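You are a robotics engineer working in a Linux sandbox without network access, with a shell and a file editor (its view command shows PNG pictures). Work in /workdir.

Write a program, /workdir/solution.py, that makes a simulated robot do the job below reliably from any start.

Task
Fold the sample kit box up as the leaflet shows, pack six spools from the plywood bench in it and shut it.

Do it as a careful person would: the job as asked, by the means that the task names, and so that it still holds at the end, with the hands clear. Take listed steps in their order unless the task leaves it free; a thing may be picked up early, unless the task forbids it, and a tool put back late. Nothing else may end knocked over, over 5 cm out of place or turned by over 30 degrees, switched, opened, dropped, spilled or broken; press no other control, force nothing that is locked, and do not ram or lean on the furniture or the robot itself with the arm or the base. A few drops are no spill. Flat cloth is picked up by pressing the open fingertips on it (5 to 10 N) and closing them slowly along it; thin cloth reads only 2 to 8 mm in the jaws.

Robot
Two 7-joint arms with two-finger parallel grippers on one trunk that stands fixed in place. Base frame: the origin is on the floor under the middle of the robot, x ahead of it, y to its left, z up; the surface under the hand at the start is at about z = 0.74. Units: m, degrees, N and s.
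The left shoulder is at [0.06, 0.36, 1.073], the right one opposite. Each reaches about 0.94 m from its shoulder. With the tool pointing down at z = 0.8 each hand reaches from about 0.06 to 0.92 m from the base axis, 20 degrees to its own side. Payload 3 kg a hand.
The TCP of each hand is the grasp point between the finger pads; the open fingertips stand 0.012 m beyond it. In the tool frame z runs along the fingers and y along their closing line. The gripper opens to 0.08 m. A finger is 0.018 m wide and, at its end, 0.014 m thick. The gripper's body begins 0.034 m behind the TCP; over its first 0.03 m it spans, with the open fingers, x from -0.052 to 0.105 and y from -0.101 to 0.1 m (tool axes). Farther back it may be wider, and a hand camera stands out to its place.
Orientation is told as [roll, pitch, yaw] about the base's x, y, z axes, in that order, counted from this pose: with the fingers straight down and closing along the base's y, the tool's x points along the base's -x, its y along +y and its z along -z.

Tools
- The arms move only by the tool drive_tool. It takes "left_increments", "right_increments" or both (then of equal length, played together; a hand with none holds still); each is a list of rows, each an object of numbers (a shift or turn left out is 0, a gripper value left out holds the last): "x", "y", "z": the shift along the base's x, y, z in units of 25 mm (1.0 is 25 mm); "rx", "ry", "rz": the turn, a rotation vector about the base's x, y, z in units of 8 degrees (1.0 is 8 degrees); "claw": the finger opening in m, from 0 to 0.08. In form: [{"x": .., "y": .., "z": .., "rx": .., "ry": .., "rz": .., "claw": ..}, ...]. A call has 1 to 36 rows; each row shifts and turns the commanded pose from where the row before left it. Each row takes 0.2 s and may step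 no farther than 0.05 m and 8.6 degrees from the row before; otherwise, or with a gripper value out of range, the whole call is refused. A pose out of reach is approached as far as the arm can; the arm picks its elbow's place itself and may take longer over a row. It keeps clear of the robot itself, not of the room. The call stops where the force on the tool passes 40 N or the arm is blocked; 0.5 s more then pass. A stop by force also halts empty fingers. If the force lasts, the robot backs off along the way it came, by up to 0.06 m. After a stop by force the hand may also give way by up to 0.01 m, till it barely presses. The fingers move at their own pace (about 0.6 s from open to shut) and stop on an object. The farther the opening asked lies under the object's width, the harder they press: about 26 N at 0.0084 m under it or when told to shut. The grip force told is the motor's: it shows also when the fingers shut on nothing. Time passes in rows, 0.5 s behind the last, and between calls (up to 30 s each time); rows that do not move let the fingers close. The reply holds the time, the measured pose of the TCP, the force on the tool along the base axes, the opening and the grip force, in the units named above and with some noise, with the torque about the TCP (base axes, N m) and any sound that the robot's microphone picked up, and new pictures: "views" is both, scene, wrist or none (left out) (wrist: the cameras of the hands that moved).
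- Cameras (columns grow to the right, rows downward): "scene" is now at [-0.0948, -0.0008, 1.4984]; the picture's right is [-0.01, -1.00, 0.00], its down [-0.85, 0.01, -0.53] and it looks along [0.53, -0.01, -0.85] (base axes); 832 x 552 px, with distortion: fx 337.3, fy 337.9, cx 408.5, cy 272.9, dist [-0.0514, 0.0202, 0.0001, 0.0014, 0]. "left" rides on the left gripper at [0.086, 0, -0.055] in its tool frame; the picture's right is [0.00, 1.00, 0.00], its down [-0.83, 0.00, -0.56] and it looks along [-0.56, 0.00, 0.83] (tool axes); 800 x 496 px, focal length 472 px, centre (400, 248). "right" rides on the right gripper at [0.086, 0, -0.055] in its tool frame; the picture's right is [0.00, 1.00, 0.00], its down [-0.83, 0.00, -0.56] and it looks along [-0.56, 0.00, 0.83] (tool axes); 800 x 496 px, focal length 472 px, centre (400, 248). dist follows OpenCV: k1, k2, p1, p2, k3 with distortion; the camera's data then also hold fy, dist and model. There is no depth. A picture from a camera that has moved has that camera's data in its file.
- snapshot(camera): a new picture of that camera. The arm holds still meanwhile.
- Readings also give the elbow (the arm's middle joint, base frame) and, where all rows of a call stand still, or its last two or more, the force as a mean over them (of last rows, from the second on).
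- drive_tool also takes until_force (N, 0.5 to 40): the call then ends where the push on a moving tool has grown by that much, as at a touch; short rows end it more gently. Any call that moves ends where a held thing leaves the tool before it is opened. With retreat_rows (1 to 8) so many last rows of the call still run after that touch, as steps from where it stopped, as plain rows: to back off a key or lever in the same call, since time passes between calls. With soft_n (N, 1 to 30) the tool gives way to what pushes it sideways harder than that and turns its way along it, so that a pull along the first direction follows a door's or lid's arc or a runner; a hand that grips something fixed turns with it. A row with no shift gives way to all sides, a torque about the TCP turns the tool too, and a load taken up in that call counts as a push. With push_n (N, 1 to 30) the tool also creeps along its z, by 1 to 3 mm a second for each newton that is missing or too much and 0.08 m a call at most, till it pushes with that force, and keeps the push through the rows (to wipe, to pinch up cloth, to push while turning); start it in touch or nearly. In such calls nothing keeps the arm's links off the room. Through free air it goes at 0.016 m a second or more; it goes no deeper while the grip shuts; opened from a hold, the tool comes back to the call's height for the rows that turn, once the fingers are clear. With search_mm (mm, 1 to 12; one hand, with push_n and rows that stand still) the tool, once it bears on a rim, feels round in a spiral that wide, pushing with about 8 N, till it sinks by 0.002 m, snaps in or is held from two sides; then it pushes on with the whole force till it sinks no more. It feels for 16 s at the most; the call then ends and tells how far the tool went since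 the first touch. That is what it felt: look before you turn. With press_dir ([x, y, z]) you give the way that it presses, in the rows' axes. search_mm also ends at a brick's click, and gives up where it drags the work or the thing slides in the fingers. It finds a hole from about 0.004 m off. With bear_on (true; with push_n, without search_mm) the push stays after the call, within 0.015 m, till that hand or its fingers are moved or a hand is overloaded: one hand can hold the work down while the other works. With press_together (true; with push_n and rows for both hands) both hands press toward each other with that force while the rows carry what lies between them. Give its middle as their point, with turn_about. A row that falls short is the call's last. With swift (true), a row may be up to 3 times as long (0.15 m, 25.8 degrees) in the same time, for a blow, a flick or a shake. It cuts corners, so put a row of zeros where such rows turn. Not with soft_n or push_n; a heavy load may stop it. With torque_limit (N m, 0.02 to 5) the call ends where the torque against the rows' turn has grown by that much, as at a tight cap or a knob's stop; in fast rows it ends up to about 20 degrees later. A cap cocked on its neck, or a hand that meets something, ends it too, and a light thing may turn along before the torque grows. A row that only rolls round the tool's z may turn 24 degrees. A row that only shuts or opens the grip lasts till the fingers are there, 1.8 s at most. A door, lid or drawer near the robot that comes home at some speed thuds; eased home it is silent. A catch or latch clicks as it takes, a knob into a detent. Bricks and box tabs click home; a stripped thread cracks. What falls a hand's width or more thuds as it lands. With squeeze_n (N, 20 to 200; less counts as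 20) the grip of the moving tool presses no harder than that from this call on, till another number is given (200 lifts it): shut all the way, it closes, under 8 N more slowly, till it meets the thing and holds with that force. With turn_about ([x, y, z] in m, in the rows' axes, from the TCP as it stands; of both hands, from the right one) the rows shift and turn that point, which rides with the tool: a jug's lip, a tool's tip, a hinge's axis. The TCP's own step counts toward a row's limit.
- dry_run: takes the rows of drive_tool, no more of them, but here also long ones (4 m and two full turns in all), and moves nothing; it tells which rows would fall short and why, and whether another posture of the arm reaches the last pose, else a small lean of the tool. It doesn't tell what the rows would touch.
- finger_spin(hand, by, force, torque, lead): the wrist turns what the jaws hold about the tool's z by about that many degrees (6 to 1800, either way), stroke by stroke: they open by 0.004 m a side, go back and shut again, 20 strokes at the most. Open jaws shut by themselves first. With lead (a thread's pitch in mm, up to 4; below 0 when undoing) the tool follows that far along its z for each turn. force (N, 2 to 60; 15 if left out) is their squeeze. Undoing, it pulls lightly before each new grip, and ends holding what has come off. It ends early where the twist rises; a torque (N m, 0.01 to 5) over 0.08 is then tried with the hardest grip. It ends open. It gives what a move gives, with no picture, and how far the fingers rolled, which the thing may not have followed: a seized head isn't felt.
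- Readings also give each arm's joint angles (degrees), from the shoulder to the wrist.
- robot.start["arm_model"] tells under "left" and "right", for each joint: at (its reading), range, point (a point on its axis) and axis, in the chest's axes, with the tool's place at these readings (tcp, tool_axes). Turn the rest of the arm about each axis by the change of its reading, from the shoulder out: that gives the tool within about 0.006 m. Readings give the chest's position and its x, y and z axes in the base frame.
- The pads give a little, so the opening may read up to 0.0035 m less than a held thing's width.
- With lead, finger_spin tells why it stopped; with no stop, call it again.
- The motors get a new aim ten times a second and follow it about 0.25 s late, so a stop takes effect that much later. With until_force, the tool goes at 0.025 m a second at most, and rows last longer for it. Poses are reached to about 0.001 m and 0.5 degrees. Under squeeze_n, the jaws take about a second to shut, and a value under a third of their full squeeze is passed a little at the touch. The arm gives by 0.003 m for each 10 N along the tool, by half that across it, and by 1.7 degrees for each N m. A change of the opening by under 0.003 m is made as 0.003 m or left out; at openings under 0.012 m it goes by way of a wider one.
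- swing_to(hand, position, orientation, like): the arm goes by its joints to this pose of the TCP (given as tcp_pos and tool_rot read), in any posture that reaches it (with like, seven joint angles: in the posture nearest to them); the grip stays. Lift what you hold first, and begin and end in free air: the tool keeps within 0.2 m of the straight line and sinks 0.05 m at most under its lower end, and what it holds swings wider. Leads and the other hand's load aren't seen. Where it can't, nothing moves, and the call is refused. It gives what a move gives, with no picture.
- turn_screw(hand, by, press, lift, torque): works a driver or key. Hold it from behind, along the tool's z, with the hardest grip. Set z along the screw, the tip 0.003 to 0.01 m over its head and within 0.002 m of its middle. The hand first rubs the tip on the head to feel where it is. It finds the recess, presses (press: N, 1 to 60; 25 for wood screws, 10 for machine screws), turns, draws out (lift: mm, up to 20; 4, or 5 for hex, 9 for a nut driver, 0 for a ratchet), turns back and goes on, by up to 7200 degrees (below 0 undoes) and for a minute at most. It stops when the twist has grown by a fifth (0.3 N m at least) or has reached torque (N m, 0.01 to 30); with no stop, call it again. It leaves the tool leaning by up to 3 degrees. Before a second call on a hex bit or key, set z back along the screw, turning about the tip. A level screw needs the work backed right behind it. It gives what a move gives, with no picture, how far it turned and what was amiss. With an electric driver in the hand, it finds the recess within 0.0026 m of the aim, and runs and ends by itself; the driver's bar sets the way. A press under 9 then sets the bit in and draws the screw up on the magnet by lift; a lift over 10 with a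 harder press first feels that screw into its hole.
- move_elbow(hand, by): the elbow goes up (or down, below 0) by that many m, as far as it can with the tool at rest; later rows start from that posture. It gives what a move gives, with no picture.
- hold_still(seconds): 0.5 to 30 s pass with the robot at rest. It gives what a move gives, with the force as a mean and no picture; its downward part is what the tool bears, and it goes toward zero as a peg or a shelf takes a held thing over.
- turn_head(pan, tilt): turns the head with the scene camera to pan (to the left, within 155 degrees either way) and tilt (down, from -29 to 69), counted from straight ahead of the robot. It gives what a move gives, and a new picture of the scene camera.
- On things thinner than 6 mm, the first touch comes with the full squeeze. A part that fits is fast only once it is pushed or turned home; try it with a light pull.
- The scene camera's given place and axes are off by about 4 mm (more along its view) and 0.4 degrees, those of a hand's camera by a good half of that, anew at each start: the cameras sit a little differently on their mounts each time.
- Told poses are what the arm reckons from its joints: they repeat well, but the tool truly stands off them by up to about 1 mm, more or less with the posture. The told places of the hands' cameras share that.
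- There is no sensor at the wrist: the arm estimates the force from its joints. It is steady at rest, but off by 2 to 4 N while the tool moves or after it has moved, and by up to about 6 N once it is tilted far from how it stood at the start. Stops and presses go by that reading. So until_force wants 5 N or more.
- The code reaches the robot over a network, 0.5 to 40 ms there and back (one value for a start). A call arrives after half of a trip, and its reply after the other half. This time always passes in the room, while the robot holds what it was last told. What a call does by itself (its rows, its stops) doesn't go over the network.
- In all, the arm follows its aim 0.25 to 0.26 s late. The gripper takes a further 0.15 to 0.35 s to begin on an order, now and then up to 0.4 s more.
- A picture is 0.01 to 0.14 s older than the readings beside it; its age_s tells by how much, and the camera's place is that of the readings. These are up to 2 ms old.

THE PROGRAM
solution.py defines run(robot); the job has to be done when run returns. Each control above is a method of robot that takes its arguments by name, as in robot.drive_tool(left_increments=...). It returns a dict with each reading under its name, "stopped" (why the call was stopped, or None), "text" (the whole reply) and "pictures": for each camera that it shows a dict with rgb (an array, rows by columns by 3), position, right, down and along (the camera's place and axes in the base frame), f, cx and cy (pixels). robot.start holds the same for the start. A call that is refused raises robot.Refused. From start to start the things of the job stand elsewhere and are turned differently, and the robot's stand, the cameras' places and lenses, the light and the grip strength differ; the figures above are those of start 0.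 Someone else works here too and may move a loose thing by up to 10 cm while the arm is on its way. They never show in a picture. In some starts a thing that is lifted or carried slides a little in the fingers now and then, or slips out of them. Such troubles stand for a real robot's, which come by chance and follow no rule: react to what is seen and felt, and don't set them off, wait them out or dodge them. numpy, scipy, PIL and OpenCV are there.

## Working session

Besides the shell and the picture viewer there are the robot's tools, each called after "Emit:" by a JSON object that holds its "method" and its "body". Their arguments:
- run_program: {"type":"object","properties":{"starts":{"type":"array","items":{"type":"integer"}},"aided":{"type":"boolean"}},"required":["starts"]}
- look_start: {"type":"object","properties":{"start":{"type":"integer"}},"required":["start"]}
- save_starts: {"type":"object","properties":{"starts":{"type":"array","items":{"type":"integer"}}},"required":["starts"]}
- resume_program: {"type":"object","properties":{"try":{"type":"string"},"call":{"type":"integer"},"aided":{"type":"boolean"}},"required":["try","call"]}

Start 0 reads:
t: 0.0
left_tcp_pos: [0.5426, 0.2308, 0.9899]
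left_tool_rot: [0.0, 0.0, 0.0]
left_wrist_force: [0.0, 0.0, 0.0]
left_torque: [0.0, 0.0, 0.0]
left_opening: 0.08
left_grasp_force: 0.0
left_joint angles: [10.4, -2.1, 4.5, 134.0, 0.3, 48.1, 14.8]
left_elbow: [0.1281, 0.341, 1.3921]
right_tcp_pos: [0.5837, -0.2824, 1.009]
right_tool_rot: [0.0, 0.0, 0.0]
right_wrist_force: [0.0, 0.0, 0.0]
right_torque: [0.0, 0.0, 0.0]
right_opening: 0.08
right_grasp_force: 0.0
right_joint angles: [4.5, 1.0, 3.9, 127.0, -0.1, 52.0, 8.5]
right_elbow: [0.147, -0.347, 1.387]
chest position: [-0.0001, -0.0001, 1.073]
chest axes: [[1.0, 0.0, 0.0], [0.0, 1.0, 0.0], [0.0, 0.0, 1.0]]
head pan, tilt: [-0.7, 58.3]
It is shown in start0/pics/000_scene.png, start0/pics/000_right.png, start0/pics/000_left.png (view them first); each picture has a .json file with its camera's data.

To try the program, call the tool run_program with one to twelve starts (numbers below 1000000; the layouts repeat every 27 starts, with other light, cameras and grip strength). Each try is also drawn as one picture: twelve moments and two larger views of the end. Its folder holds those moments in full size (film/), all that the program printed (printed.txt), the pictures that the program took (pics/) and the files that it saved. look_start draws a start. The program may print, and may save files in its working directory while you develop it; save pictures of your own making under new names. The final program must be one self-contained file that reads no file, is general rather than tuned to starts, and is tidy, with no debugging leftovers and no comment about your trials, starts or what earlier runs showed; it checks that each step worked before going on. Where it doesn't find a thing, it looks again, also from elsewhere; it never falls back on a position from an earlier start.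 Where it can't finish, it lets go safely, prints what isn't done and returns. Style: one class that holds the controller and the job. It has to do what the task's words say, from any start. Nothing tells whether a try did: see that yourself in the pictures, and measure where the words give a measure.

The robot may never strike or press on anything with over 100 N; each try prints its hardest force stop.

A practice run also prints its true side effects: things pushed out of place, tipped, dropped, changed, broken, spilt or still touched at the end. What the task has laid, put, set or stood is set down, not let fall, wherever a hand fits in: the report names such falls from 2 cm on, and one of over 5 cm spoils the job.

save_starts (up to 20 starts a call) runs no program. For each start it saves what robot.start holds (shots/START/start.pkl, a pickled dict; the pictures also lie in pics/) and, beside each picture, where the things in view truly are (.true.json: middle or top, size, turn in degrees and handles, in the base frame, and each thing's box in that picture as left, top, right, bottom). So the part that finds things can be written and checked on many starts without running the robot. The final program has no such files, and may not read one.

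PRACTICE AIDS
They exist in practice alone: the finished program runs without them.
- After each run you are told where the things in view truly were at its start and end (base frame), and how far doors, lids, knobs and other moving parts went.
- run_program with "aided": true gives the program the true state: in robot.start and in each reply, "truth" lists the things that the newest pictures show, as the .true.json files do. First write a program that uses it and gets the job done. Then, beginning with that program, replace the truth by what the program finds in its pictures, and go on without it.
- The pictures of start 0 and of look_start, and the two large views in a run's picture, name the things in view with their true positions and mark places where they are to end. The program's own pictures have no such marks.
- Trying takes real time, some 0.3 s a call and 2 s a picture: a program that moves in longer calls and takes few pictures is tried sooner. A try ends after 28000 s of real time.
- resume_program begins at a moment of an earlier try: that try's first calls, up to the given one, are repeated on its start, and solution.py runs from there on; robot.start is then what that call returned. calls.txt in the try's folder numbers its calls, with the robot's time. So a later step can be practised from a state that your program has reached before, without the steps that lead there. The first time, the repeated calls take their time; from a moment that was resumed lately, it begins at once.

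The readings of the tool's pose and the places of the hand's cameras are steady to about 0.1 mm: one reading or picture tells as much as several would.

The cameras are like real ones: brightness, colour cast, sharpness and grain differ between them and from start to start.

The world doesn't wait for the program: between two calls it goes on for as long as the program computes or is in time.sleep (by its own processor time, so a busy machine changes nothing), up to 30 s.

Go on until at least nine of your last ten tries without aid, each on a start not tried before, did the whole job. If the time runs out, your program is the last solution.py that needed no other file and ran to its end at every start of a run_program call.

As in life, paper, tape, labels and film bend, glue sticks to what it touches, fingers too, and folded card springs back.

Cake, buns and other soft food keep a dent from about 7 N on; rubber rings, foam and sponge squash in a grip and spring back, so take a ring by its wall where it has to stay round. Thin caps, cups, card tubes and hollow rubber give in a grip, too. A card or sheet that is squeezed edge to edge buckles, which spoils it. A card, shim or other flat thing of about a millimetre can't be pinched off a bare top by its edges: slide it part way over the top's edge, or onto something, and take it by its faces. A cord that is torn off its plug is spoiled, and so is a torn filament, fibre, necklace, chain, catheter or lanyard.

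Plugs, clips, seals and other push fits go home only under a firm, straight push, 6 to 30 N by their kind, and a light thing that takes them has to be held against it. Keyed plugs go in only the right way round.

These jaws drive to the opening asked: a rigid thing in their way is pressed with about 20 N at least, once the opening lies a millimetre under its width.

```bash
cd /workdir && ls -laR . | head -50 && cat start0/pics/*.json; nproc; free -g; python3 -V; pip list 2>/dev/null
```

```text
.:
total 16
drwxr-xr-x  4 agent agent 4096 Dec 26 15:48 .
drwxr-xr-x 22 root  root  4096 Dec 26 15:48 ..
drwxr-xr-x  2 agent agent 4096 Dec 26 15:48 pics
drwxr-xr-x  3 agent agent 4096 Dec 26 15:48 start0

./pics:
total 8
drwxr-xr-x 2 agent agent 4096 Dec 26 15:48 .
drwxr-xr-x 4 agent agent 4096 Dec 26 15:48 ..

./start0:
total 12
drwxr-xr-x 3 agent agent 4096 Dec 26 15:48 .
drwxr-xr-x 4 agent agent 4096 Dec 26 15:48 ..
drwxr-xr-x 2 agent agent 4096 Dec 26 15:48 pics

./start0/pics:
total 1424
drwxr-xr-x 2 agent agent   4096 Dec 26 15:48 .
drwxr-xr-x 3 agent agent   4096 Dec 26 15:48 ..
-rw-r--r-- 1 agent agent    192 Jan  1  1970 000_left.json
-rw-r--r-- 1 agent agent 472382 Jan  1  1970 000_left.png
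-rw-r--r-- 1 agent agent    197 Jan  1  1970 000_right.json
-rw-r--r-- 1 agent agent 385924 Jan  1  1970 000_right.png
-rw-r--r-- 1 agent agent    277 Jan  1  1970 000_scene.json
-rw-r--r-- 1 agent agent 571777 Jan  1  1970 000_scene.png
{"position": [0.4565, 0.2313, 1.045], "right": [0.0003, 1.0, -0.0004], "down": [0.8273, 0.0, 0.5617], "along": [0.5617, -0.0005, -0.8273], "f": 472.4, "cx": 400.0, "cy": 248.0, "age_s": 0.036}{"position": [0.4981, -0.2835, 1.064], "right": [-0.0001, 1.0, -0.0004], "down": [0.8269, 0.0003, 0.5624], "along": [0.5624, -0.0002, -0.8269], "f": 472.4, "cx": 400.0, "cy": 248.0, "age_s": 0.046}{"position": [-0.0948, -0.0008, 1.4984], "right": [-0.0121, -0.9999, 0.0], "down": [-0.851, 0.0103, -0.5251], "along": [0.5251, -0.0064, -0.851], "f": 337.3, "cx": 408.5, "cy": 272.9, "fy": 337.9, "dist": [-0.0514, 0.0202, 0.0001, 0.0014, 0], "model": "radial", "age_s": 0.046}2
               total        used        free      shared  buff/cache   available
Mem:               3           0           3           0           0           3
Swap:              0           0           0
Python 3.13.15
```

View /workdir/start0/pics/000_scene.png

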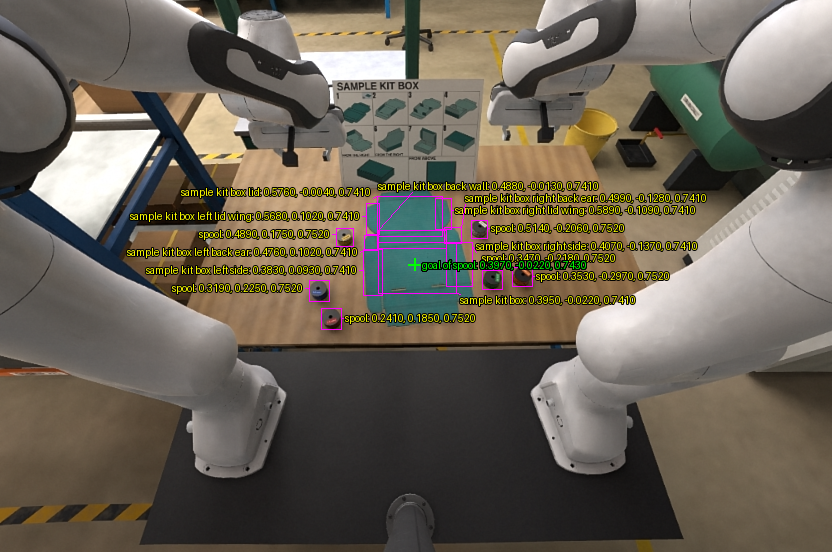

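View /workdir/start0/pics/000_right.png

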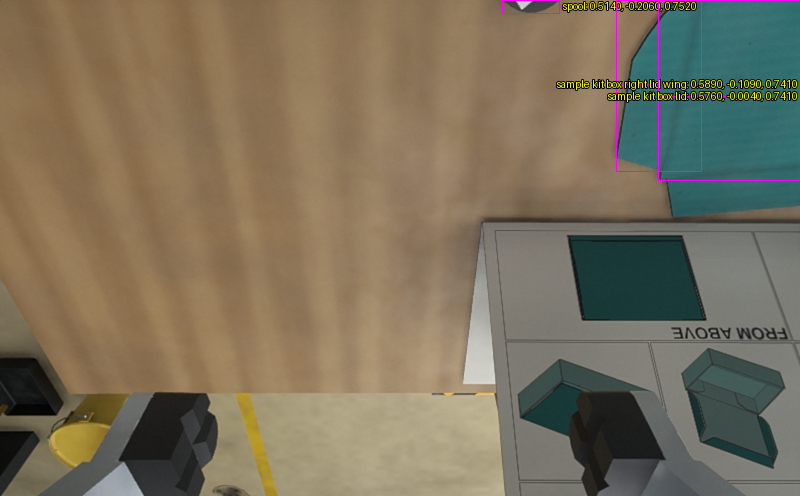

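View /workdir/start0/pics/000_left.png

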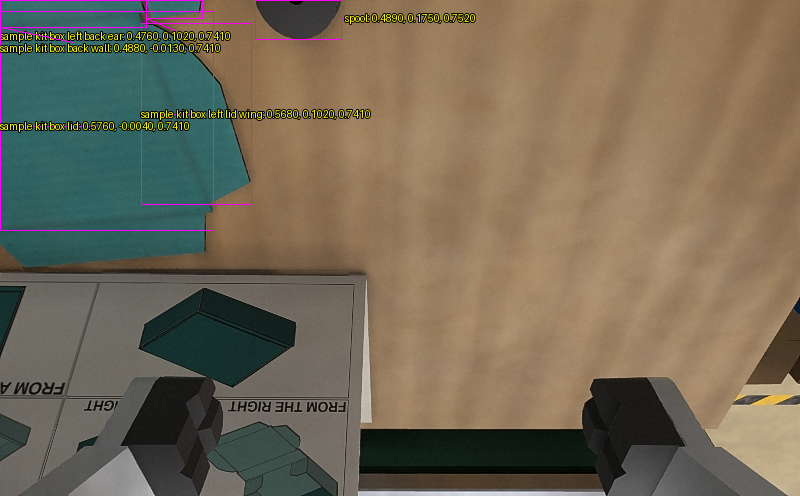

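Emit:
{"method": "save_starts", "body": {"starts": [0,1,2,3,4,5,6,7,8,9,10,11,12,13]}}

```text
shots/0: start.pkl, pics/000_scene.true.json, pics/000_right.true.json, pics/000_left.true.json
shots/1: start.pkl, pics/000_scene.true.json, pics/000_right.true.json, pics/000_left.true.json
shots/2: start.pkl, pics/000_scene.true.json, pics/000_right.true.json, pics/000_left.true.json
shots/3: start.pkl, pics/000_scene.true.json, pics/000_right.true.json, pics/000_left.true.json
shots/4: start.pkl, pics/000_scene.true.json, pics/000_right.true.json, pics/000_left.true.json
shots/5: start.pkl, pics/000_scene.true.json, pics/000_right.true.json, pics/000_left.true.json
shots/6: start.pkl, pics/000_scene.true.json, pics/000_right.true.json, pics/000_left.true.json
shots/7: start.pkl, pics/000_scene.true.json, pics/000_right.true.json, pics/000_left.true.json
shots/8: start.pkl, pics/000_scene.true.json, pics/000_right.true.json, pics/000_left.true.json
shots/9: start.pkl, pics/000_scene.true.json, pics/000_right.true.json, pics/000_left.true.json
shots/10: start.pkl, pics/000_scene.true.json, pics/000_right.true.json, pics/000_left.true.json
shots/11: start.pkl, pics/000_scene.true.json, pics/000_right.true.json, pics/000_left.true.json
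shots/12: start.pkl, pics/000_scene.true.json, pics/000_right.true.json, pics/000_left.true.json
shots/13: start.pkl, pics/000_scene.true.json, pics/000_right.true.json, pics/000_left.true.json
```

Emit:
{"method": "look_start", "body": {"start": 1}}

```text
t: 0.0
left_tcp_pos: [0.5703, 0.2499, 1.0238]
left_tool_rot: [0.0, 0.0, 0.0]
left_wrist_force: [0.0, 0.0, 0.0]
left_torque: [0.0, 0.0, 0.0]
left_opening: 0.0802
left_grasp_force: 0.2
left_joint angles: [6.0, -1.3, 6.1, 127.5, 0.2, 53.8, 12.0]
left_elbow: [0.134, 0.343, 1.391]
right_tcp_pos: [0.5163, -0.1911, 1.0595]
right_tool_rot: [0.0, 0.0, 0.0]
right_wrist_force: [0.0, 0.0, 0.0]
right_torque: [0.0, 0.0, 0.0]
right_opening: 0.0802
right_grasp_force: 0.0
right_joint angles: [14.9, -9.6, 5.2, 131.3, 1.0, 58.3, 19.5]
right_elbow: [0.085, -0.345, 1.398]
chest position: [-0.0001, -0.0002, 1.073]
chest axes: [[1.0, 0.0, 0.0], [0.0, 1.0, 0.0], [0.0, 0.0, 1.0]]
head pan, tilt: [-1.5, 50.7]
pictures: runs/002_start1/pics/000_scene.png, runs/002_start1/pics/000_right.png, runs/002_start1/pics/000_left.png
```

```bash
cd /workdir && cat shots/0/pics/000_scene.true.json; echo; python3 -c "
import pickle
d=pickle.load(open('shots/0/start.pkl','rb'))
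for k,v in d.items():
    if k=='pictures':
        for c,p in v.items(): print(c,{a:(b if a!='rgb' else b.shape) for a,b in p.items()})
    else: print(k,repr(v))
"; python3 -c "import cv2,scipy,numpy,PIL;print(cv2.__version__,scipy.__version__,numpy.__version__)"; python3 -c "import matplotlib"; python3 -c "import mujoco"
```

```text
{"time_s": 0.0, "things": [{"name": "sample kit box", "centre": [0.395, -0.022, 0.741], "size": [0.188, 0.143, 0.003], "yaw": -84.0, "tilt": 0, "foot_top_z": [0.74, 0.743], "box": [378, 242, 456, 293]}, {"name": "spool", "centre": [0.489, 0.175, 0.752], "size": [0.044, 0.044, 0.024], "yaw": -54.0, "tilt": 0, "foot_top_z": [0.74, 0.764], "box": [336, 228, 353, 246]}, {"name": "sample kit box inside", "top": [0.397, -0.022, 0.743], "size": [0.161, 0.106], "yaw": -84.0}, {"name": "spool", "centre": [0.514, -0.206, 0.752], "size": [0.044, 0.044, 0.024], "yaw": 40.0, "tilt": 0, "foot_top_z": [0.74, 0.764], "box": [471, 220, 487, 238]}, {"name": "spool", "centre": [0.347, -0.218, 0.752], "size": [0.044, 0.044, 0.024], "yaw": -11.0, "tilt": 0, "foot_top_z": [0.74, 0.764], "box": [482, 270, 502, 289]}, {"name": "spool", "centre": [0.319, 0.225, 0.752], "size": [0.044, 0.044, 0.024], "yaw": -96.0, "tilt": 0, "foot_top_z": [0.74, 0.764], "box": [309, 280, 329, 301]}, {"name": "spool", "centre": [0.241, 0.185, 0.752], "size": [0.044, 0.044, 0.024], "yaw": -72.0, "tilt": 0, "foot_top_z": [0.74, 0.764], "box": [321, 308, 341, 329]}, {"name": "spool", "centre": [0.353, -0.297, 0.752], "size": [0.044, 0.044, 0.024], "yaw": 38.0, "tilt": 0, "foot_top_z": [0.74, 0.764], "box": [512, 267, 532, 286]}, {"name": "sample kit box left lid wing", "centre": [0.568, 0.102, 0.741], "handles": [[0.576, 0.113, 0.741]], "moves": "turns", "axis": [0.99, 0.1, 0.0], "pivot":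 [0.567, 0.085, 0.741], "now": 0.0, "shut_open": [90.0, 0.0], "box": [366, 203, 379, 234]}, {"name": "sample kit box left back ear", "centre": [0.476, 0.102, 0.741], "handles": [[0.494, 0.095, 0.741]], "moves": "turns", "axis": [0.1, -0.99, 0.0], "pivot": [0.451, 0.1, 0.741], "now": 0.0, "shut_open": [90.0, 0.0], "box": [364, 235, 377, 250]}, {"name": "sample kit box right lid wing", "centre": [0.589, -0.109, 0.741], "handles": [[0.6, -0.118, 0.741]], "moves": "turns", "axis": [-0.99, -0.1, 0.0], "pivot": [0.585, -0.093, 0.741], "now": 0.0, "shut_open": [90.0, 0.0], "box": [435, 198, 451, 229]}, {"name": "sample kit box right back ear", "centre": [0.499, -0.128, 0.741], "handles": [[0.517, -0.122, 0.741]], "moves": "turns", "axis": [0.1, -0.99, 0.0], "pivot": [0.475, -0.131, 0.741], "now": 0.0, "shut_open": [90.0, 0.0], "box": [444, 227, 461, 243]}, {"name": "sample kit box left side", "centre": [0.383, 0.093, 0.741], "moves": "turns", "axis": [0.99, 0.1, 0.0], "pivot": [0.386, 0.071, 0.741], "now": 0.0, "shut_open": [90.0, 0.0], "box": [363, 249, 382, 295]}, {"name": "sample kit box lid", "centre": [0.576, -0.004, 0.741], "moves": "turns", "axis": [0.1, -0.99, 0.0], "pivot": [0.509, -0.011, 0.741], "now": 0.0, "shut_open": [90.0, 0.0], "box": [377, 196, 442, 236]}, {"name": "sample kit box back wall", "centre": [0.488, -0.013, 0.741], "moves": "turns", "axis": [0.1, -0.99, 0.0], "pivot": [0.466, -0.015, 0.741], "now": -0.0, "shut_open": [90.0, 0.0], "box": [378, 230, 446, 248]}, {"name": "sample kit box right side", "centre": [0.407, -0.137, 0.741], "moves": "turns", "axis": [-0.99, -0.1, 0.0], "pivot": [0.405, -0.116, 0.741], "now": 0.0, "shut_open": [90.0, 0.0], "box": [446, 242, 472, 286]}]}
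stopped None
text 't: 0.0\nleft_tcp_pos: [0.5426, 0.2308, 0.9899]\nleft_tool_rot: [0.0, 0.0, 0.0]\nleft_wrist_force: [0.0, 0.0, 0.0]\nleft_torque: [0.0, 0.0, 0.0]\nleft_opening: 0.08\nleft_grasp_force: 0.0\nleft_joint angles: [10.4, -2.1, 4.5, 134.0, 0.3, 48.1, 14.8]\nleft_elbow: [0.1281, 0.341, 1.3921]\nright_tcp_pos: [0.5837, -0.2824, 1.009]\nright_tool_rot: [0.0, 0.0, 0.0]\nright_wrist_force: [0.0, 0.0, 0.0]\nright_torque: [0.0, 0.0, 0.0]\nright_opening: 0.08\nright_grasp_force: 0.0\nright_joint angles: [4.5, 1.0, 3.9, 127.0, -0.1, 52.0, 8.5]\nright_elbow: [0.147, -0.347, 1.387]\nchest position: [-0.0001, -0.0001, 1.073]\nchest axes: [[1.0, 0.0, 0.0], [0.0, 1.0, 0.0], [0.0, 0.0, 1.0]]\nhead pan, tilt: [-0.7, 58.3]'
t 0.0
left_tcp_pos [0.5426, 0.2308, 0.9899]
left_tool_rot [0.0, 0.0, 0.0]
left_wrist_force [0.0, 0.0, 0.0]
left_torque [0.0, 0.0, 0.0]
left_opening 0.08
left_grasp_force 0.0
left_joint angles [10.4, -2.1, 4.5, 134.0, 0.3, 48.1, 14.8]
left_elbow [0.1281, 0.341, 1.3921]
right_tcp_pos [0.5837, -0.2824, 1.009]
right_tool_rot [0.0, 0.0, 0.0]
right_wrist_force [0.0, 0.0, 0.0]
right_torque [0.0, 0.0, 0.0]
right_opening 0.08
right_grasp_force 0.0
right_joint angles [4.5, 1.0, 3.9, 127.0, -0.1, 52.0, 8.5]
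right_elbow [0.147, -0.347, 1.387]
chest position [-0.0001, -0.0001, 1.073]
chest axes [[1.0, 0.0, 0.0], [0.0, 1.0, 0.0], [0.0, 0.0, 1.0]]
head pan, tilt [-0.7, 58.3]
scene {'position': array([-9.4800e-02, -8.0000e-04,  1.4984e+00]), 'right': array([-0.0121, -0.9999,  0.    ]), 'down': array([-0.851 ,  0.0103, -0.5251]), 'along': array([ 0.5251, -0.0064, -0.851 ]), 'f': 337.3, 'cx': 408.5, 'cy': 272.9, 'fy': 337.9, 'dist': array([-0.0514,  0.0202,  0.0001,  0.0014,  0.    ]), 'model': 'radial', 'age_s': 0.046, 'rgb': (552, 832, 3)}
right {'position': array([ 0.4981, -0.2835,  1.064 ]), 'right': array([-1.e-04,  1.e+00, -4.e-04]), 'down': array([8.269e-01, 3.000e-04, 5.624e-01]), 'along': array([ 5.624e-01, -2.000e-04, -8.269e-01]), 'f': 472.4, 'cx': 400.0, 'cy': 248.0, 'age_s': 0.046, 'rgb': (496, 800, 3)}
left {'position': array([0.4565, 0.2313, 1.045 ]), 'right': array([ 3.e-04,  1.e+00, -4.e-04]), 'down': array([0.8273, 0.    , 0.5617]), 'along': array([ 5.617e-01, -5.000e-04, -8.273e-01]), 'f': 472.4, 'cx': 400.0, 'cy': 248.0, 'age_s': 0.036, 'rgb': (496, 800, 3)}
arm_model {'left': {'at': [10.44, -2.14, 4.54, 134.04, 0.25, 48.09, 14.81], 'range': [[-164.0, 164.0], [-99.0, 99.0], [-164.0, 164.0], [6.0, 174.0], [-164.0, 164.0], [-33.0, 179.0], [-209.0, 119.0]], 'point': [[0.06, 0.36, 0.0], [0.06, 0.36, 0.0], [0.0484, 0.3621, 0.3158], [0.128, 0.3408, 0.3189], [0.4575, 0.2533, 0.1238], [0.4575, 0.2533, 0.1238], [0.5426, 0.2308, 0.0168]], 'axis': [[0.0, 0.0, -1.0], [0.1812, 0.9835, 0.0], [0.0368, -0.0068, -0.9993], [0.2584, 0.966, 0.003], [-0.7195, 0.1904, 0.6679], [0.2556, 0.9668, -0.0003], [0.0, 0.0003, 1.0]], 'slides': [False, False, False, False, False, False, False], 'tcp': [0.5426, 0.2308, -0.0832], 'tool_axes': [[-1.0, 0.0, 0.0], [0.0, 1.0, -0.0003], [0.0, -0.0003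, -1.0]]}, 'right': {'at': [4.48, 1.03, 3.94, 126.96, -0.13, 52.0, 8.47], 'range': [[-164.0, 164.0], [-99.0, 99.0], [-164.0, 164.0], [6.0, 174.0], [-164.0, 164.0], [-33.0, 179.0], [-209.0, 119.0]], 'point': [[0.06, -0.36, 0.0], [0.06, -0.36, 0.0], [0.0657, -0.3596, 0.3159], [0.1473, -0.3475, 0.3145], [0.4968, -0.2955, 0.1431], [0.4968, -0.2955, 0.1431], [0.5839, -0.2825, 0.0361]], 'axis': [[0.0, 0.0, 1.0], [-0.0781, 0.9969, 0.0], [0.0179, 0.0014, 0.9998], [-0.1465, 0.9892, 0.0012], [0.7795, 0.1162, -0.6155], [-0.1478, 0.989, -0.0005], [0.0002, -0.0005, -1.0]], 'slides': [False, False, False, False, False, False, False], 'tcp': [0.5839, -0.2826, -0.0639], 'tool_axes': [[-1.0, -0.0005, -0.0002], [-0.0005, 1.0, -0.0005], [0.0002, -0.0005, -1.0]]}}
4.12.0 1.16.1 2.3.5Traceback (most recent call last):
  File "<string>", line 1, in <module>
    import matplotlib
ModuleNotFoundError: No module named 'matplotlib'
```

View /workdir/runs/002_start1/pics/000_scene.png

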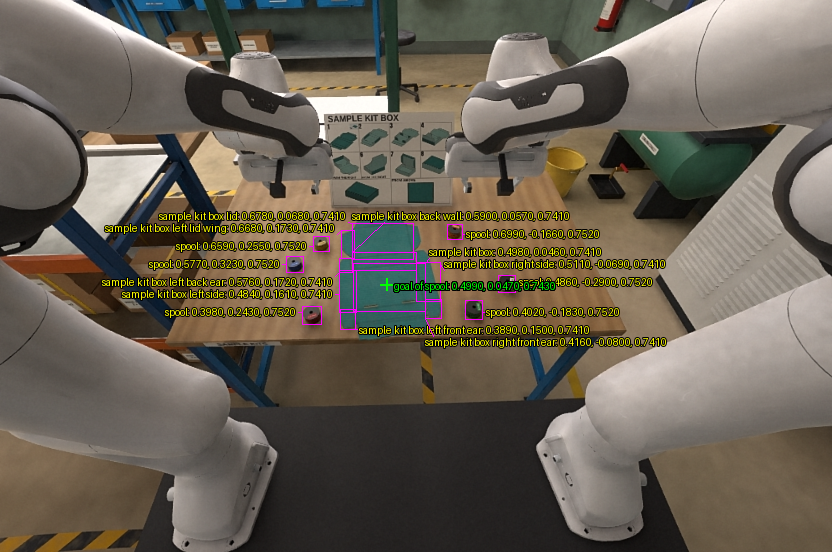

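```bash
cd /workdir && mkdir -p tmp && python3 -c "
import cv2,numpy as np,json
ims=[]
for s in range(12):
    im=cv2.imread(f'shots/{s}/pics/000_scene.png')
    ims.append(im[40:400,200:640])
g=np.vstack([np.hstack(ims[i:i+4]) for i in range(0,12,4)])
cv2.imwrite('tmp/grid.png',g)
im=cv2.imread('shots/0/pics/000_scene.png')
cv2.imwrite('tmp/z0.png',cv2.resize(im[70:350,290:550],None,fx=4,fy=4,interpolation=cv2.INTER_CUBIC))
for s in range(14):
    t=json.load(open(f'shots/{s}/pics/000_scene.true.json'))
    print(s,[ (x['name'],x.get('centre'),x.get('size'),x.get('yaw')) for x in t['things'] if x['name']=='sample kit box'],[(x['centre'][:2],x['size'][0],x['size'][2]) for x in t['things'] if x['name']=='spool'])
names={}
for s in range(14):
  for c in ['scene','left','right']:
    t=json.load(open(f'shots/{s}/pics/000_{c}.true.json'))
    for x in t['things']: names.setdefault(x['name'],(s,x))
for n,x in names.items(): print(n,x)
"
```

```text
0 [('sample kit box', [0.395, -0.022, 0.741], [0.188, 0.143, 0.003], -84.0)] [([0.489, 0.175], 0.044, 0.024), ([0.514, -0.206], 0.044, 0.024), ([0.347, -0.218], 0.044, 0.024), ([0.319, 0.225], 0.044, 0.024), ([0.241, 0.185], 0.044, 0.024), ([0.353, -0.297], 0.044, 0.024)]
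1 [('sample kit box', [0.498, 0.046, 0.741], [0.188, 0.143, 0.003], -83.0)] [([0.398, 0.243], 0.044, 0.024), ([0.402, -0.183], 0.044, 0.024), ([0.659, 0.255], 0.044, 0.024), ([0.699, -0.166], 0.044, 0.024), ([0.486, -0.29], 0.044, 0.024), ([0.577, 0.323], 0.044, 0.024)]
2 [('sample kit box', [0.486, -0.128, 0.741], [0.188, 0.143, 0.003], -74.0)] [([0.405, 0.046], 0.044, 0.024), ([0.599, -0.39], 0.044, 0.024), ([0.465, -0.332], 0.044, 0.024), ([0.395, -0.403], 0.044, 0.024), ([0.484, 0.163], 0.044, 0.024), ([0.57, 0.106], 0.044, 0.024)]
3 [('sample kit box', [0.493, 0.03, 0.741], [0.188, 0.143, 0.003], -88.0)] [([0.438, 0.31], 0.044, 0.024), ([0.433, -0.166], 0.044, 0.024), ([0.597, -0.162], 0.044, 0.024), ([0.33, 0.235], 0.044, 0.024), ([0.337, -0.141], 0.044, 0.024), ([0.519, 0.374], 0.044, 0.024)]
4 [('sample kit box', [0.399, -0.04, 0.741], [0.188, 0.143, 0.003], -86.0)] [([0.512, 0.244], 0.044, 0.024), ([0.46, 0.159], 0.044, 0.024), ([0.263, -0.266], 0.044, 0.024), ([0.289, 0.189], 0.044, 0.024), ([0.325, -0.345], 0.044, 0.024), ([0.396, -0.277], 0.044, 0.024)]
5 [('sample kit box', [0.418, 0.0, 0.741], [0.188, 0.143, 0.003], -70.0)] [([0.502, -0.192], 0.044, 0.024), ([0.331, -0.187], 0.044, 0.024), ([0.509, 0.251], 0.044, 0.024), ([0.419, 0.307], 0.044, 0.024), ([0.409, -0.194], 0.044, 0.024), ([0.349, 0.224], 0.044, 0.024)]
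6 [('sample kit box', [0.375, 0.012, 0.741], [0.188, 0.143, 0.003], -75.0)] [([0.268, 0.187], 0.044, 0.024), ([0.361, 0.208], 0.044, 0.024), ([0.519, -0.243], 0.044, 0.024), ([0.441, -0.331], 0.044, 0.024), ([0.443, 0.193], 0.044, 0.024), ([0.265, -0.224], 0.044, 0.024)]
7 [('sample kit box', [0.576, 0.013, 0.741], [0.188, 0.143, 0.003], -85.0)] [([0.598, -0.302], 0.044, 0.024), ([0.505, -0.229], 0.044, 0.024), ([0.631, -0.2], 0.044, 0.024), ([0.501, 0.255], 0.044, 0.024), ([0.667, 0.229], 0.044, 0.024), ([0.643, 0.309], 0.044, 0.024)]
8 [('sample kit box', [0.466, -0.116, 0.741], [0.188, 0.143, 0.003], -97.0)] [([0.432, -0.277], 0.044, 0.024), ([0.558, 0.121], 0.044, 0.024), ([0.525, -0.395], 0.044, 0.024), ([0.611, 0.196], 0.044, 0.024), ([0.516, -0.3], 0.044, 0.024), ([0.332, 0.14], 0.044, 0.024)]
9 [('sample kit box', [0.446, -0.106, 0.741], [0.188, 0.143, 0.003], -87.0)] [([0.459, -0.312], 0.044, 0.024), ([0.385, 0.148], 0.044, 0.024), ([0.352, -0.283], 0.044, 0.024), ([0.339, -0.371], 0.044, 0.024), ([0.309, 0.127], 0.044, 0.024), ([0.507, 0.129], 0.044, 0.024)]
10 [('sample kit box', [0.421, -0.043, 0.741], [0.188, 0.143, 0.003], -98.0)] [([0.414, -0.298], 0.044, 0.024), ([0.343, 0.151], 0.044, 0.024), ([0.285, -0.249], 0.044, 0.024), ([0.453, 0.137], 0.044, 0.024), ([0.348, -0.398], 0.044, 0.024), ([0.44, 0.22], 0.044, 0.024)]
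11 [('sample kit box', [0.38, -0.089, 0.741], [0.188, 0.143, 0.003], -79.0)] [([0.323, -0.329], 0.044, 0.024), ([0.505, 0.114], 0.044, 0.024), ([0.409, 0.124], 0.044, 0.024), ([0.415, -0.452], 0.044, 0.024), ([0.282, 0.12], 0.044, 0.024), ([0.479, -0.369], 0.044, 0.024)]
12 [('sample kit box', [0.428, -0.055, 0.741], [0.188, 0.143, 0.003], -103.0)] [([0.351, -0.272], 0.044, 0.024), ([0.476, 0.142], 0.044, 0.024), ([0.315, 0.191], 0.044, 0.024), ([0.385, 0.12], 0.044, 0.024), ([0.544, -0.298], 0.044, 0.024), ([0.496, -0.373], 0.044, 0.024)]
13 [('sample kit box', [0.495, 0.022, 0.741], [0.188, 0.143, 0.003], -109.0)] [([0.642, -0.217], 0.044, 0.024), ([0.482, -0.186], 0.044, 0.024), ([0.398, 0.217], 0.044, 0.024), ([0.509, -0.294], 0.044, 0.024), ([0.475, 0.294], 0.044, 0.024), ([0.554, 0.24], 0.044, 0.024)]
sample kit box (0, {'name': 'sample kit box', 'centre': [0.395, -0.022, 0.741], 'size': [0.188, 0.143, 0.003], 'yaw': -84.0, 'tilt': 0, 'foot_top_z': [0.74, 0.743], 'box': [378, 242, 456, 293]})
spool (0, {'name': 'spool', 'centre': [0.489, 0.175, 0.752], 'size': [0.044, 0.044, 0.024], 'yaw': -54.0, 'tilt': 0, 'foot_top_z': [0.74, 0.764], 'box': [336, 228, 353, 246]})
sample kit box inside (0, {'name': 'sample kit box inside', 'top': [0.397, -0.022, 0.743], 'size': [0.161, 0.106], 'yaw': -84.0})
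sample kit box left lid wing (0, {'name': 'sample kit box left lid wing', 'centre': [0.568, 0.102, 0.741], 'handles': [[0.576, 0.113, 0.741]], 'moves': 'turns', 'axis': [0.99, 0.1, 0.0], 'pivot': [0.567, 0.085, 0.741], 'now': 0.0, 'shut_open': [90.0, 0.0], 'box': [366, 203, 379, 234]})
sample kit box left back ear (0, {'name': 'sample kit box left back ear', 'centre': [0.476, 0.102, 0.741], 'handles': [[0.494, 0.095, 0.741]], 'moves': 'turns', 'axis': [0.1, -0.99, 0.0], 'pivot': [0.451, 0.1, 0.741], 'now': 0.0, 'shut_open': [90.0, 0.0], 'box': [364, 235, 377, 250]})
sample kit box right lid wing (0, {'name': 'sample kit box right lid wing', 'centre': [0.589, -0.109, 0.741], 'handles': [[0.6, -0.118, 0.741]], 'moves': 'turns', 'axis': [-0.99, -0.1, 0.0], 'pivot': [0.585, -0.093, 0.741], 'now': 0.0, 'shut_open': [90.0, 0.0], 'box': [435, 198, 451, 229]})
sample kit box right back ear (0, {'name': 'sample kit box right back ear', 'centre': [0.499, -0.128, 0.741], 'handles': [[0.517, -0.122, 0.741]], 'moves': 'turns', 'axis': [0.1, -0.99, 0.0], 'pivot': [0.475, -0.131, 0.741], 'now': 0.0, 'shut_open': [90.0, 0.0], 'box': [444, 227, 461, 243]})
sample kit box left side (0, {'name': 'sample kit box left side', 'centre': [0.383, 0.093, 0.741], 'moves': 'turns', 'axis': [0.99, 0.1, 0.0], 'pivot': [0.386, 0.071, 0.741], 'now': 0.0, 'shut_open': [90.0, 0.0], 'box': [363, 249, 382, 295]})
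sample kit box lid (0, {'name': 'sample kit box lid', 'centre': [0.576, -0.004, 0.741], 'moves': 'turns', 'axis': [0.1, -0.99, 0.0], 'pivot': [0.509, -0.011, 0.741], 'now': 0.0, 'shut_open': [90.0, 0.0], 'box': [377, 196, 442, 236]})
sample kit box back wall (0, {'name': 'sample kit box back wall', 'centre': [0.488, -0.013, 0.741], 'moves': 'turns', 'axis': [0.1, -0.99, 0.0], 'pivot': [0.466, -0.015, 0.741], 'now': -0.0, 'shut_open': [90.0, 0.0], 'box': [378, 230, 446, 248]})
sample kit box right side (0, {'name': 'sample kit box right side', 'centre': [0.407, -0.137, 0.741], 'moves': 'turns', 'axis': [-0.99, -0.1, 0.0], 'pivot': [0.405, -0.116, 0.741], 'now': 0.0, 'shut_open': [90.0, 0.0], 'box': [446, 242, 472, 286]})
sample kit box left front ear (1, {'name': 'sample kit box left front ear', 'centre': [0.389, 0.15, 0.741], 'handles': [[0.37, 0.139, 0.741]], 'moves': 'turns', 'axis': [-0.12, 0.99, 0.0], 'pivot': [0.416, 0.154, 0.741], 'now': -0.0, 'shut_open': [90.0, 0.0], 'box': [340, 309, 355, 329]})
sample kit box right front ear (1, {'name': 'sample kit box right front ear', 'centre': [0.416, -0.08, 0.741], 'handles': [[0.395, -0.078, 0.741]], 'moves': 'turns', 'axis': [-0.12, 0.99, 0.0], 'pivot': [0.444, -0.077, 0.741], 'now': -0.0, 'shut_open': [90.0, 0.0], 'box': [425, 299, 441, 318]})
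sample kit box front wall (2, {'name': 'sample kit box front wall', 'centre': [0.397, -0.155, 0.741], 'moves': 'turns', 'axis': [-0.28, 0.96, 0.0], 'pivot': [0.418, -0.148, 0.741], 'now': -0.0, 'shut_open': [90.0, 0.0], 'box': [361, 279, 450, 337]})
sample kit box wall top (2, {'name': 'sample kit box wall top', 'centre': [0.373, -0.161, 0.741], 'moves': 'turns', 'axis': [-0.28, 0.96, 0.0], 'pivot': [0.376, -0.16, 0.741], 'now': -0.0, 'shut_open': [90.0, 0.0], 'box': [372, 294, 450, 337]})
sample kit box inner wall (2, {'name': 'sample kit box inner wall', 'centre': [0.35, -0.168, 0.741], 'handles': [[0.337, -0.172, 0.741]], 'moves': 'turns', 'axis': [-0.28, 0.96, 0.0], 'pivot': [0.37, -0.162, 0.741], 'now': -0.0, 'shut_open': [90.0, 0.0], 'box': [374, 296, 461, 353]})
box leaflet (4, {'name': 'box leaflet', 'centre': [0.782, -0.044, 0.873], 'size': [0.42, 0.193, 0.265], 'yaw': -90.0, 'tilt': 0, 'foot_top_z': [0.74, 1.005], 'box': [332, 28, 526, 170]})
sample kit box lid flap (4, {'name': 'sample kit box lid flap', 'centre': [0.664, -0.022, 0.741], 'handles': [[0.673, -0.021, 0.741]], 'moves': 'turns', 'axis': [0.07, -1.0, 0.0], 'pivot': [0.646, -0.023, 0.741], 'now': 0.0, 'shut_open': [90.0, 0.0], 'box': [382, 168, 452, 182]})
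```

View /workdir/tmp/grid.png

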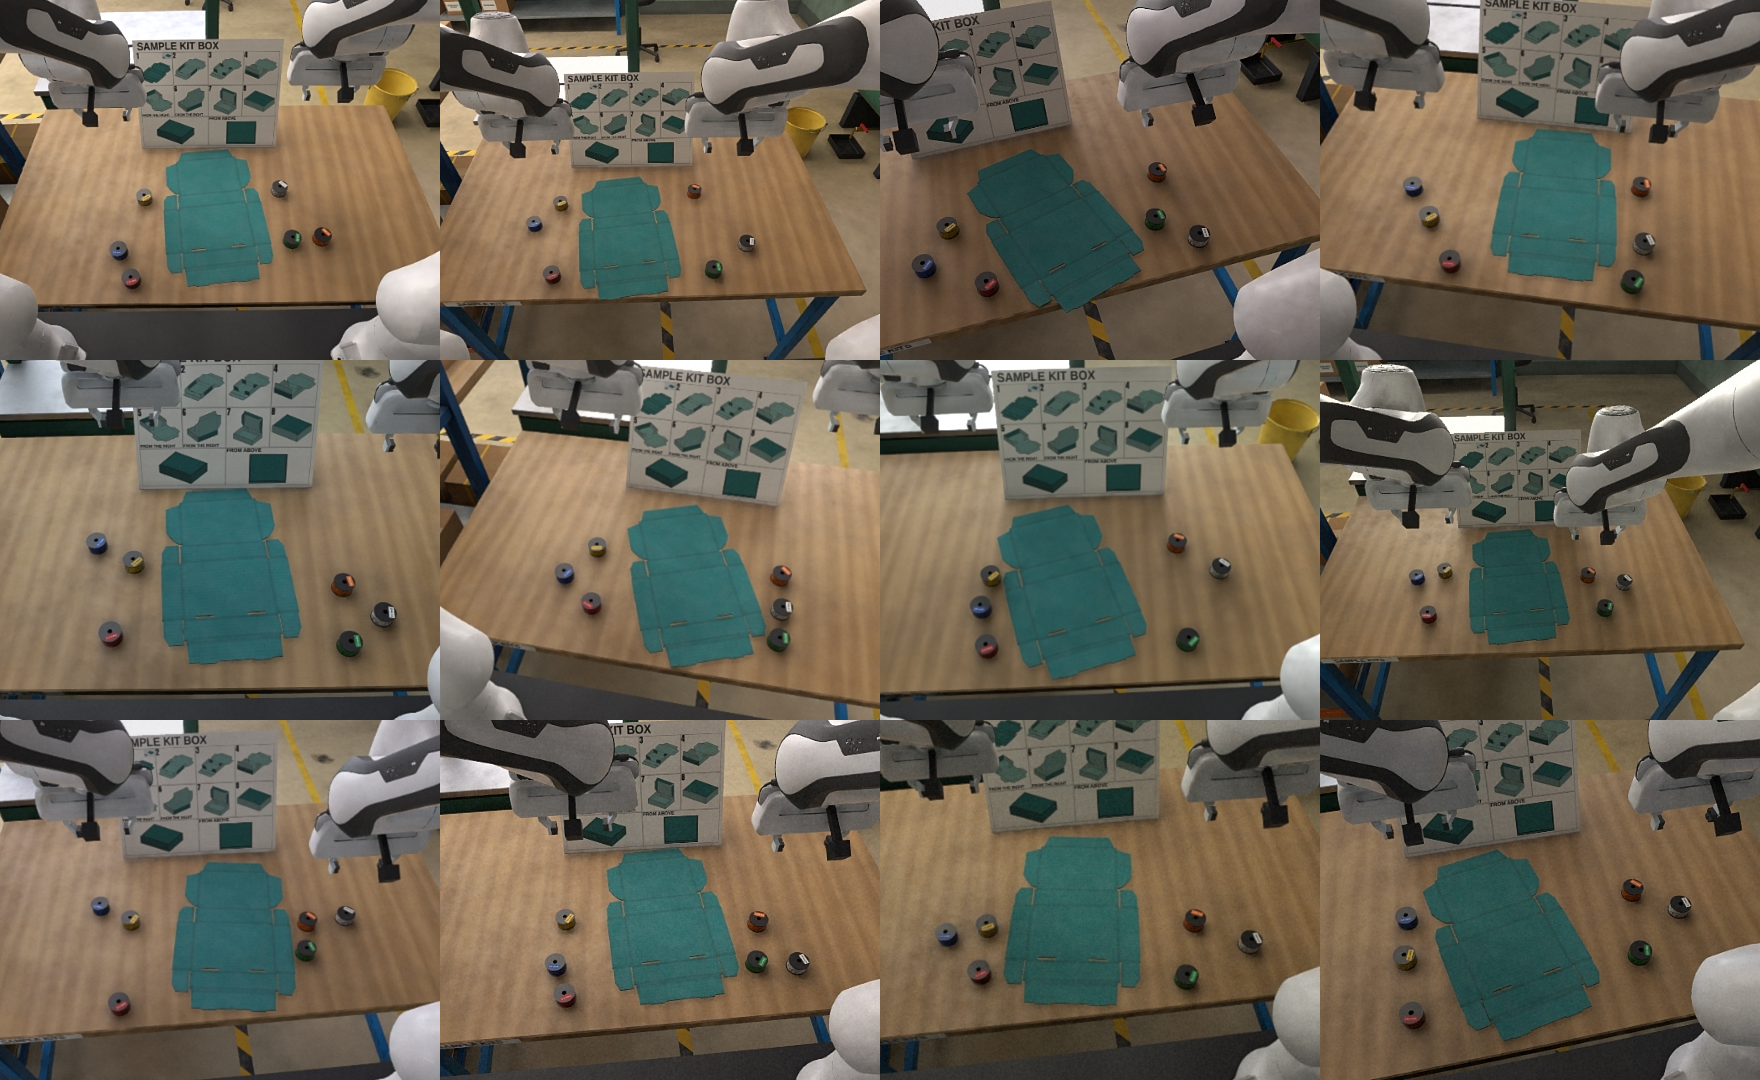

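View /workdir/tmp/z0.png

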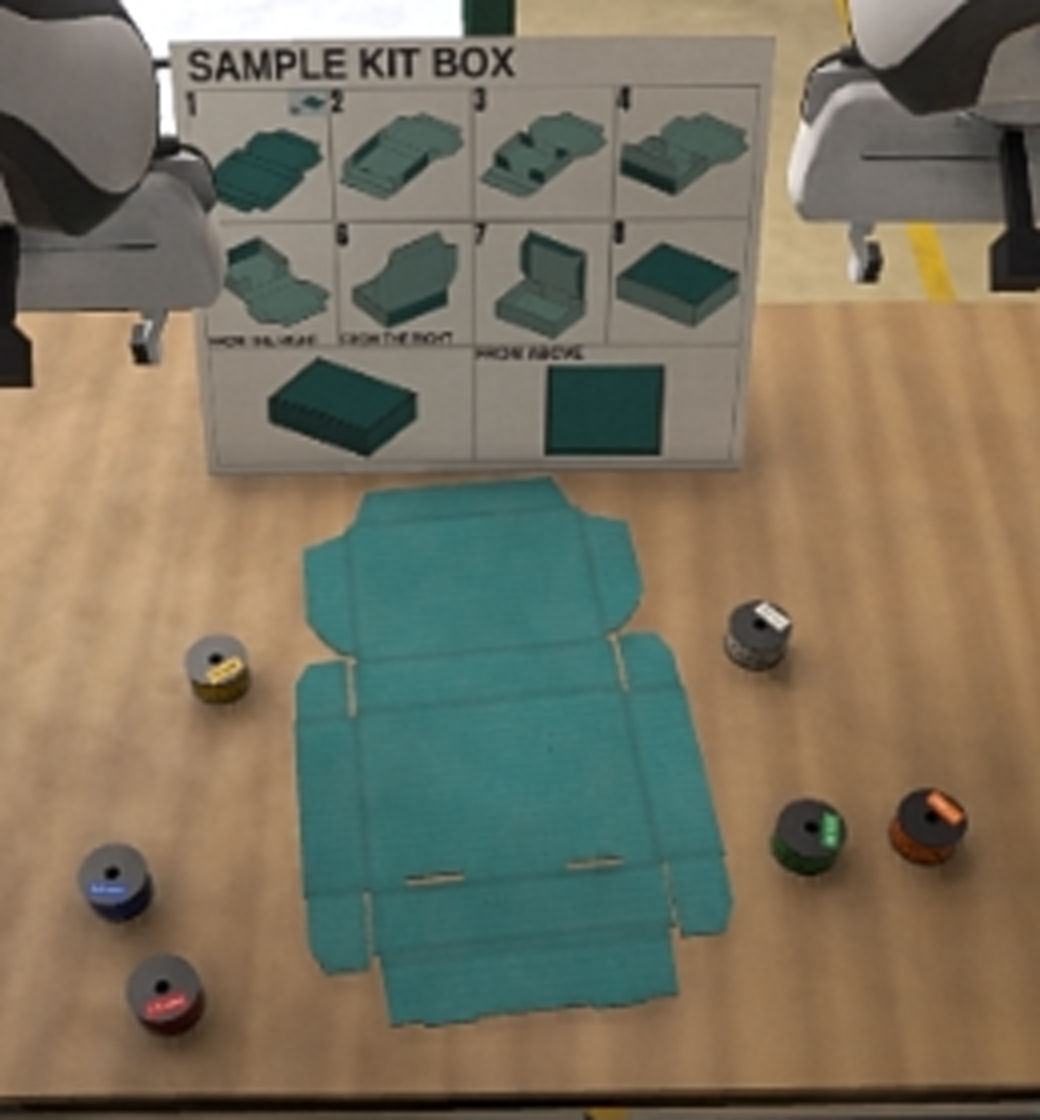

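```bash
cd /workdir && cat > solution.py <<'EOF'
import numpy as np, os, sys
from scipy.spatial.transform import Rotation as Rot
R0=np.diag([-1.,1,-1])
def rpy(r,p,y): return Rot.from_euler('xyz',[r,p,y],degrees=True).as_matrix()@R0
class C:
    def __init__(s,robot):
        s.r=robot; s.last=robot.start
    def pose(s,h):
        return np.array(s.last[h+'_tcp_pos']), rpy(*s.last[h+'_tool_rot'])
    def go(s,h,p,R,claw=None,**k):
        p0,Ra=s.pose(h)
        d=np.array(p)-p0; w=Rot.from_matrix(R@Ra.T).as_rotvec(degrees=True)
        n=int(max(1,np.ceil(np.linalg.norm(d)/0.04),np.ceil(np.linalg.norm(w)/8)))
        row=dict(zip(['x','y','z','rx','ry','rz'],map(float,list(d/n/0.025)+list(w/n/8))))
        if claw is not None: row['claw']=claw
        s.last=s.r.drive_tool(**{h+'_increments':[row]*n},**k)
        print(h,p,s.last['text'])
        return s.last
def run(robot):
    print(os.getcwd(),os.listdir('.'),[m for m in dir(robot) if m[0]!='_'])
    c=C(robot)
    c.go('right',[0.45,-0.35,1.05],rpy(0,0,0))
    c.go('left',[0.50,0.05,0.98],rpy(0,-30,0),views='wrist')
    c.go('left',[0.55,0.05,0.98],rpy(0,-30,0),views='wrist')
    c.go('left',[0.55,-0.08,0.98],rpy(0,-30,0),views='wrist')
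    c.go('left',[0.44,-0.02,1.0],rpy(0,34,6),views='wrist')
    c.go('left',[0.36,-0.03,0.87],rpy(0,34,6),views='both')
    c.go('left',[0.58,-0.0,0.87],rpy(0,34,6),views='both')
    c.go('left',[0.40,-0.0,0.95],rpy(0,0,90),claw=0,views='both')
EOF
```

```text
(no output)
```

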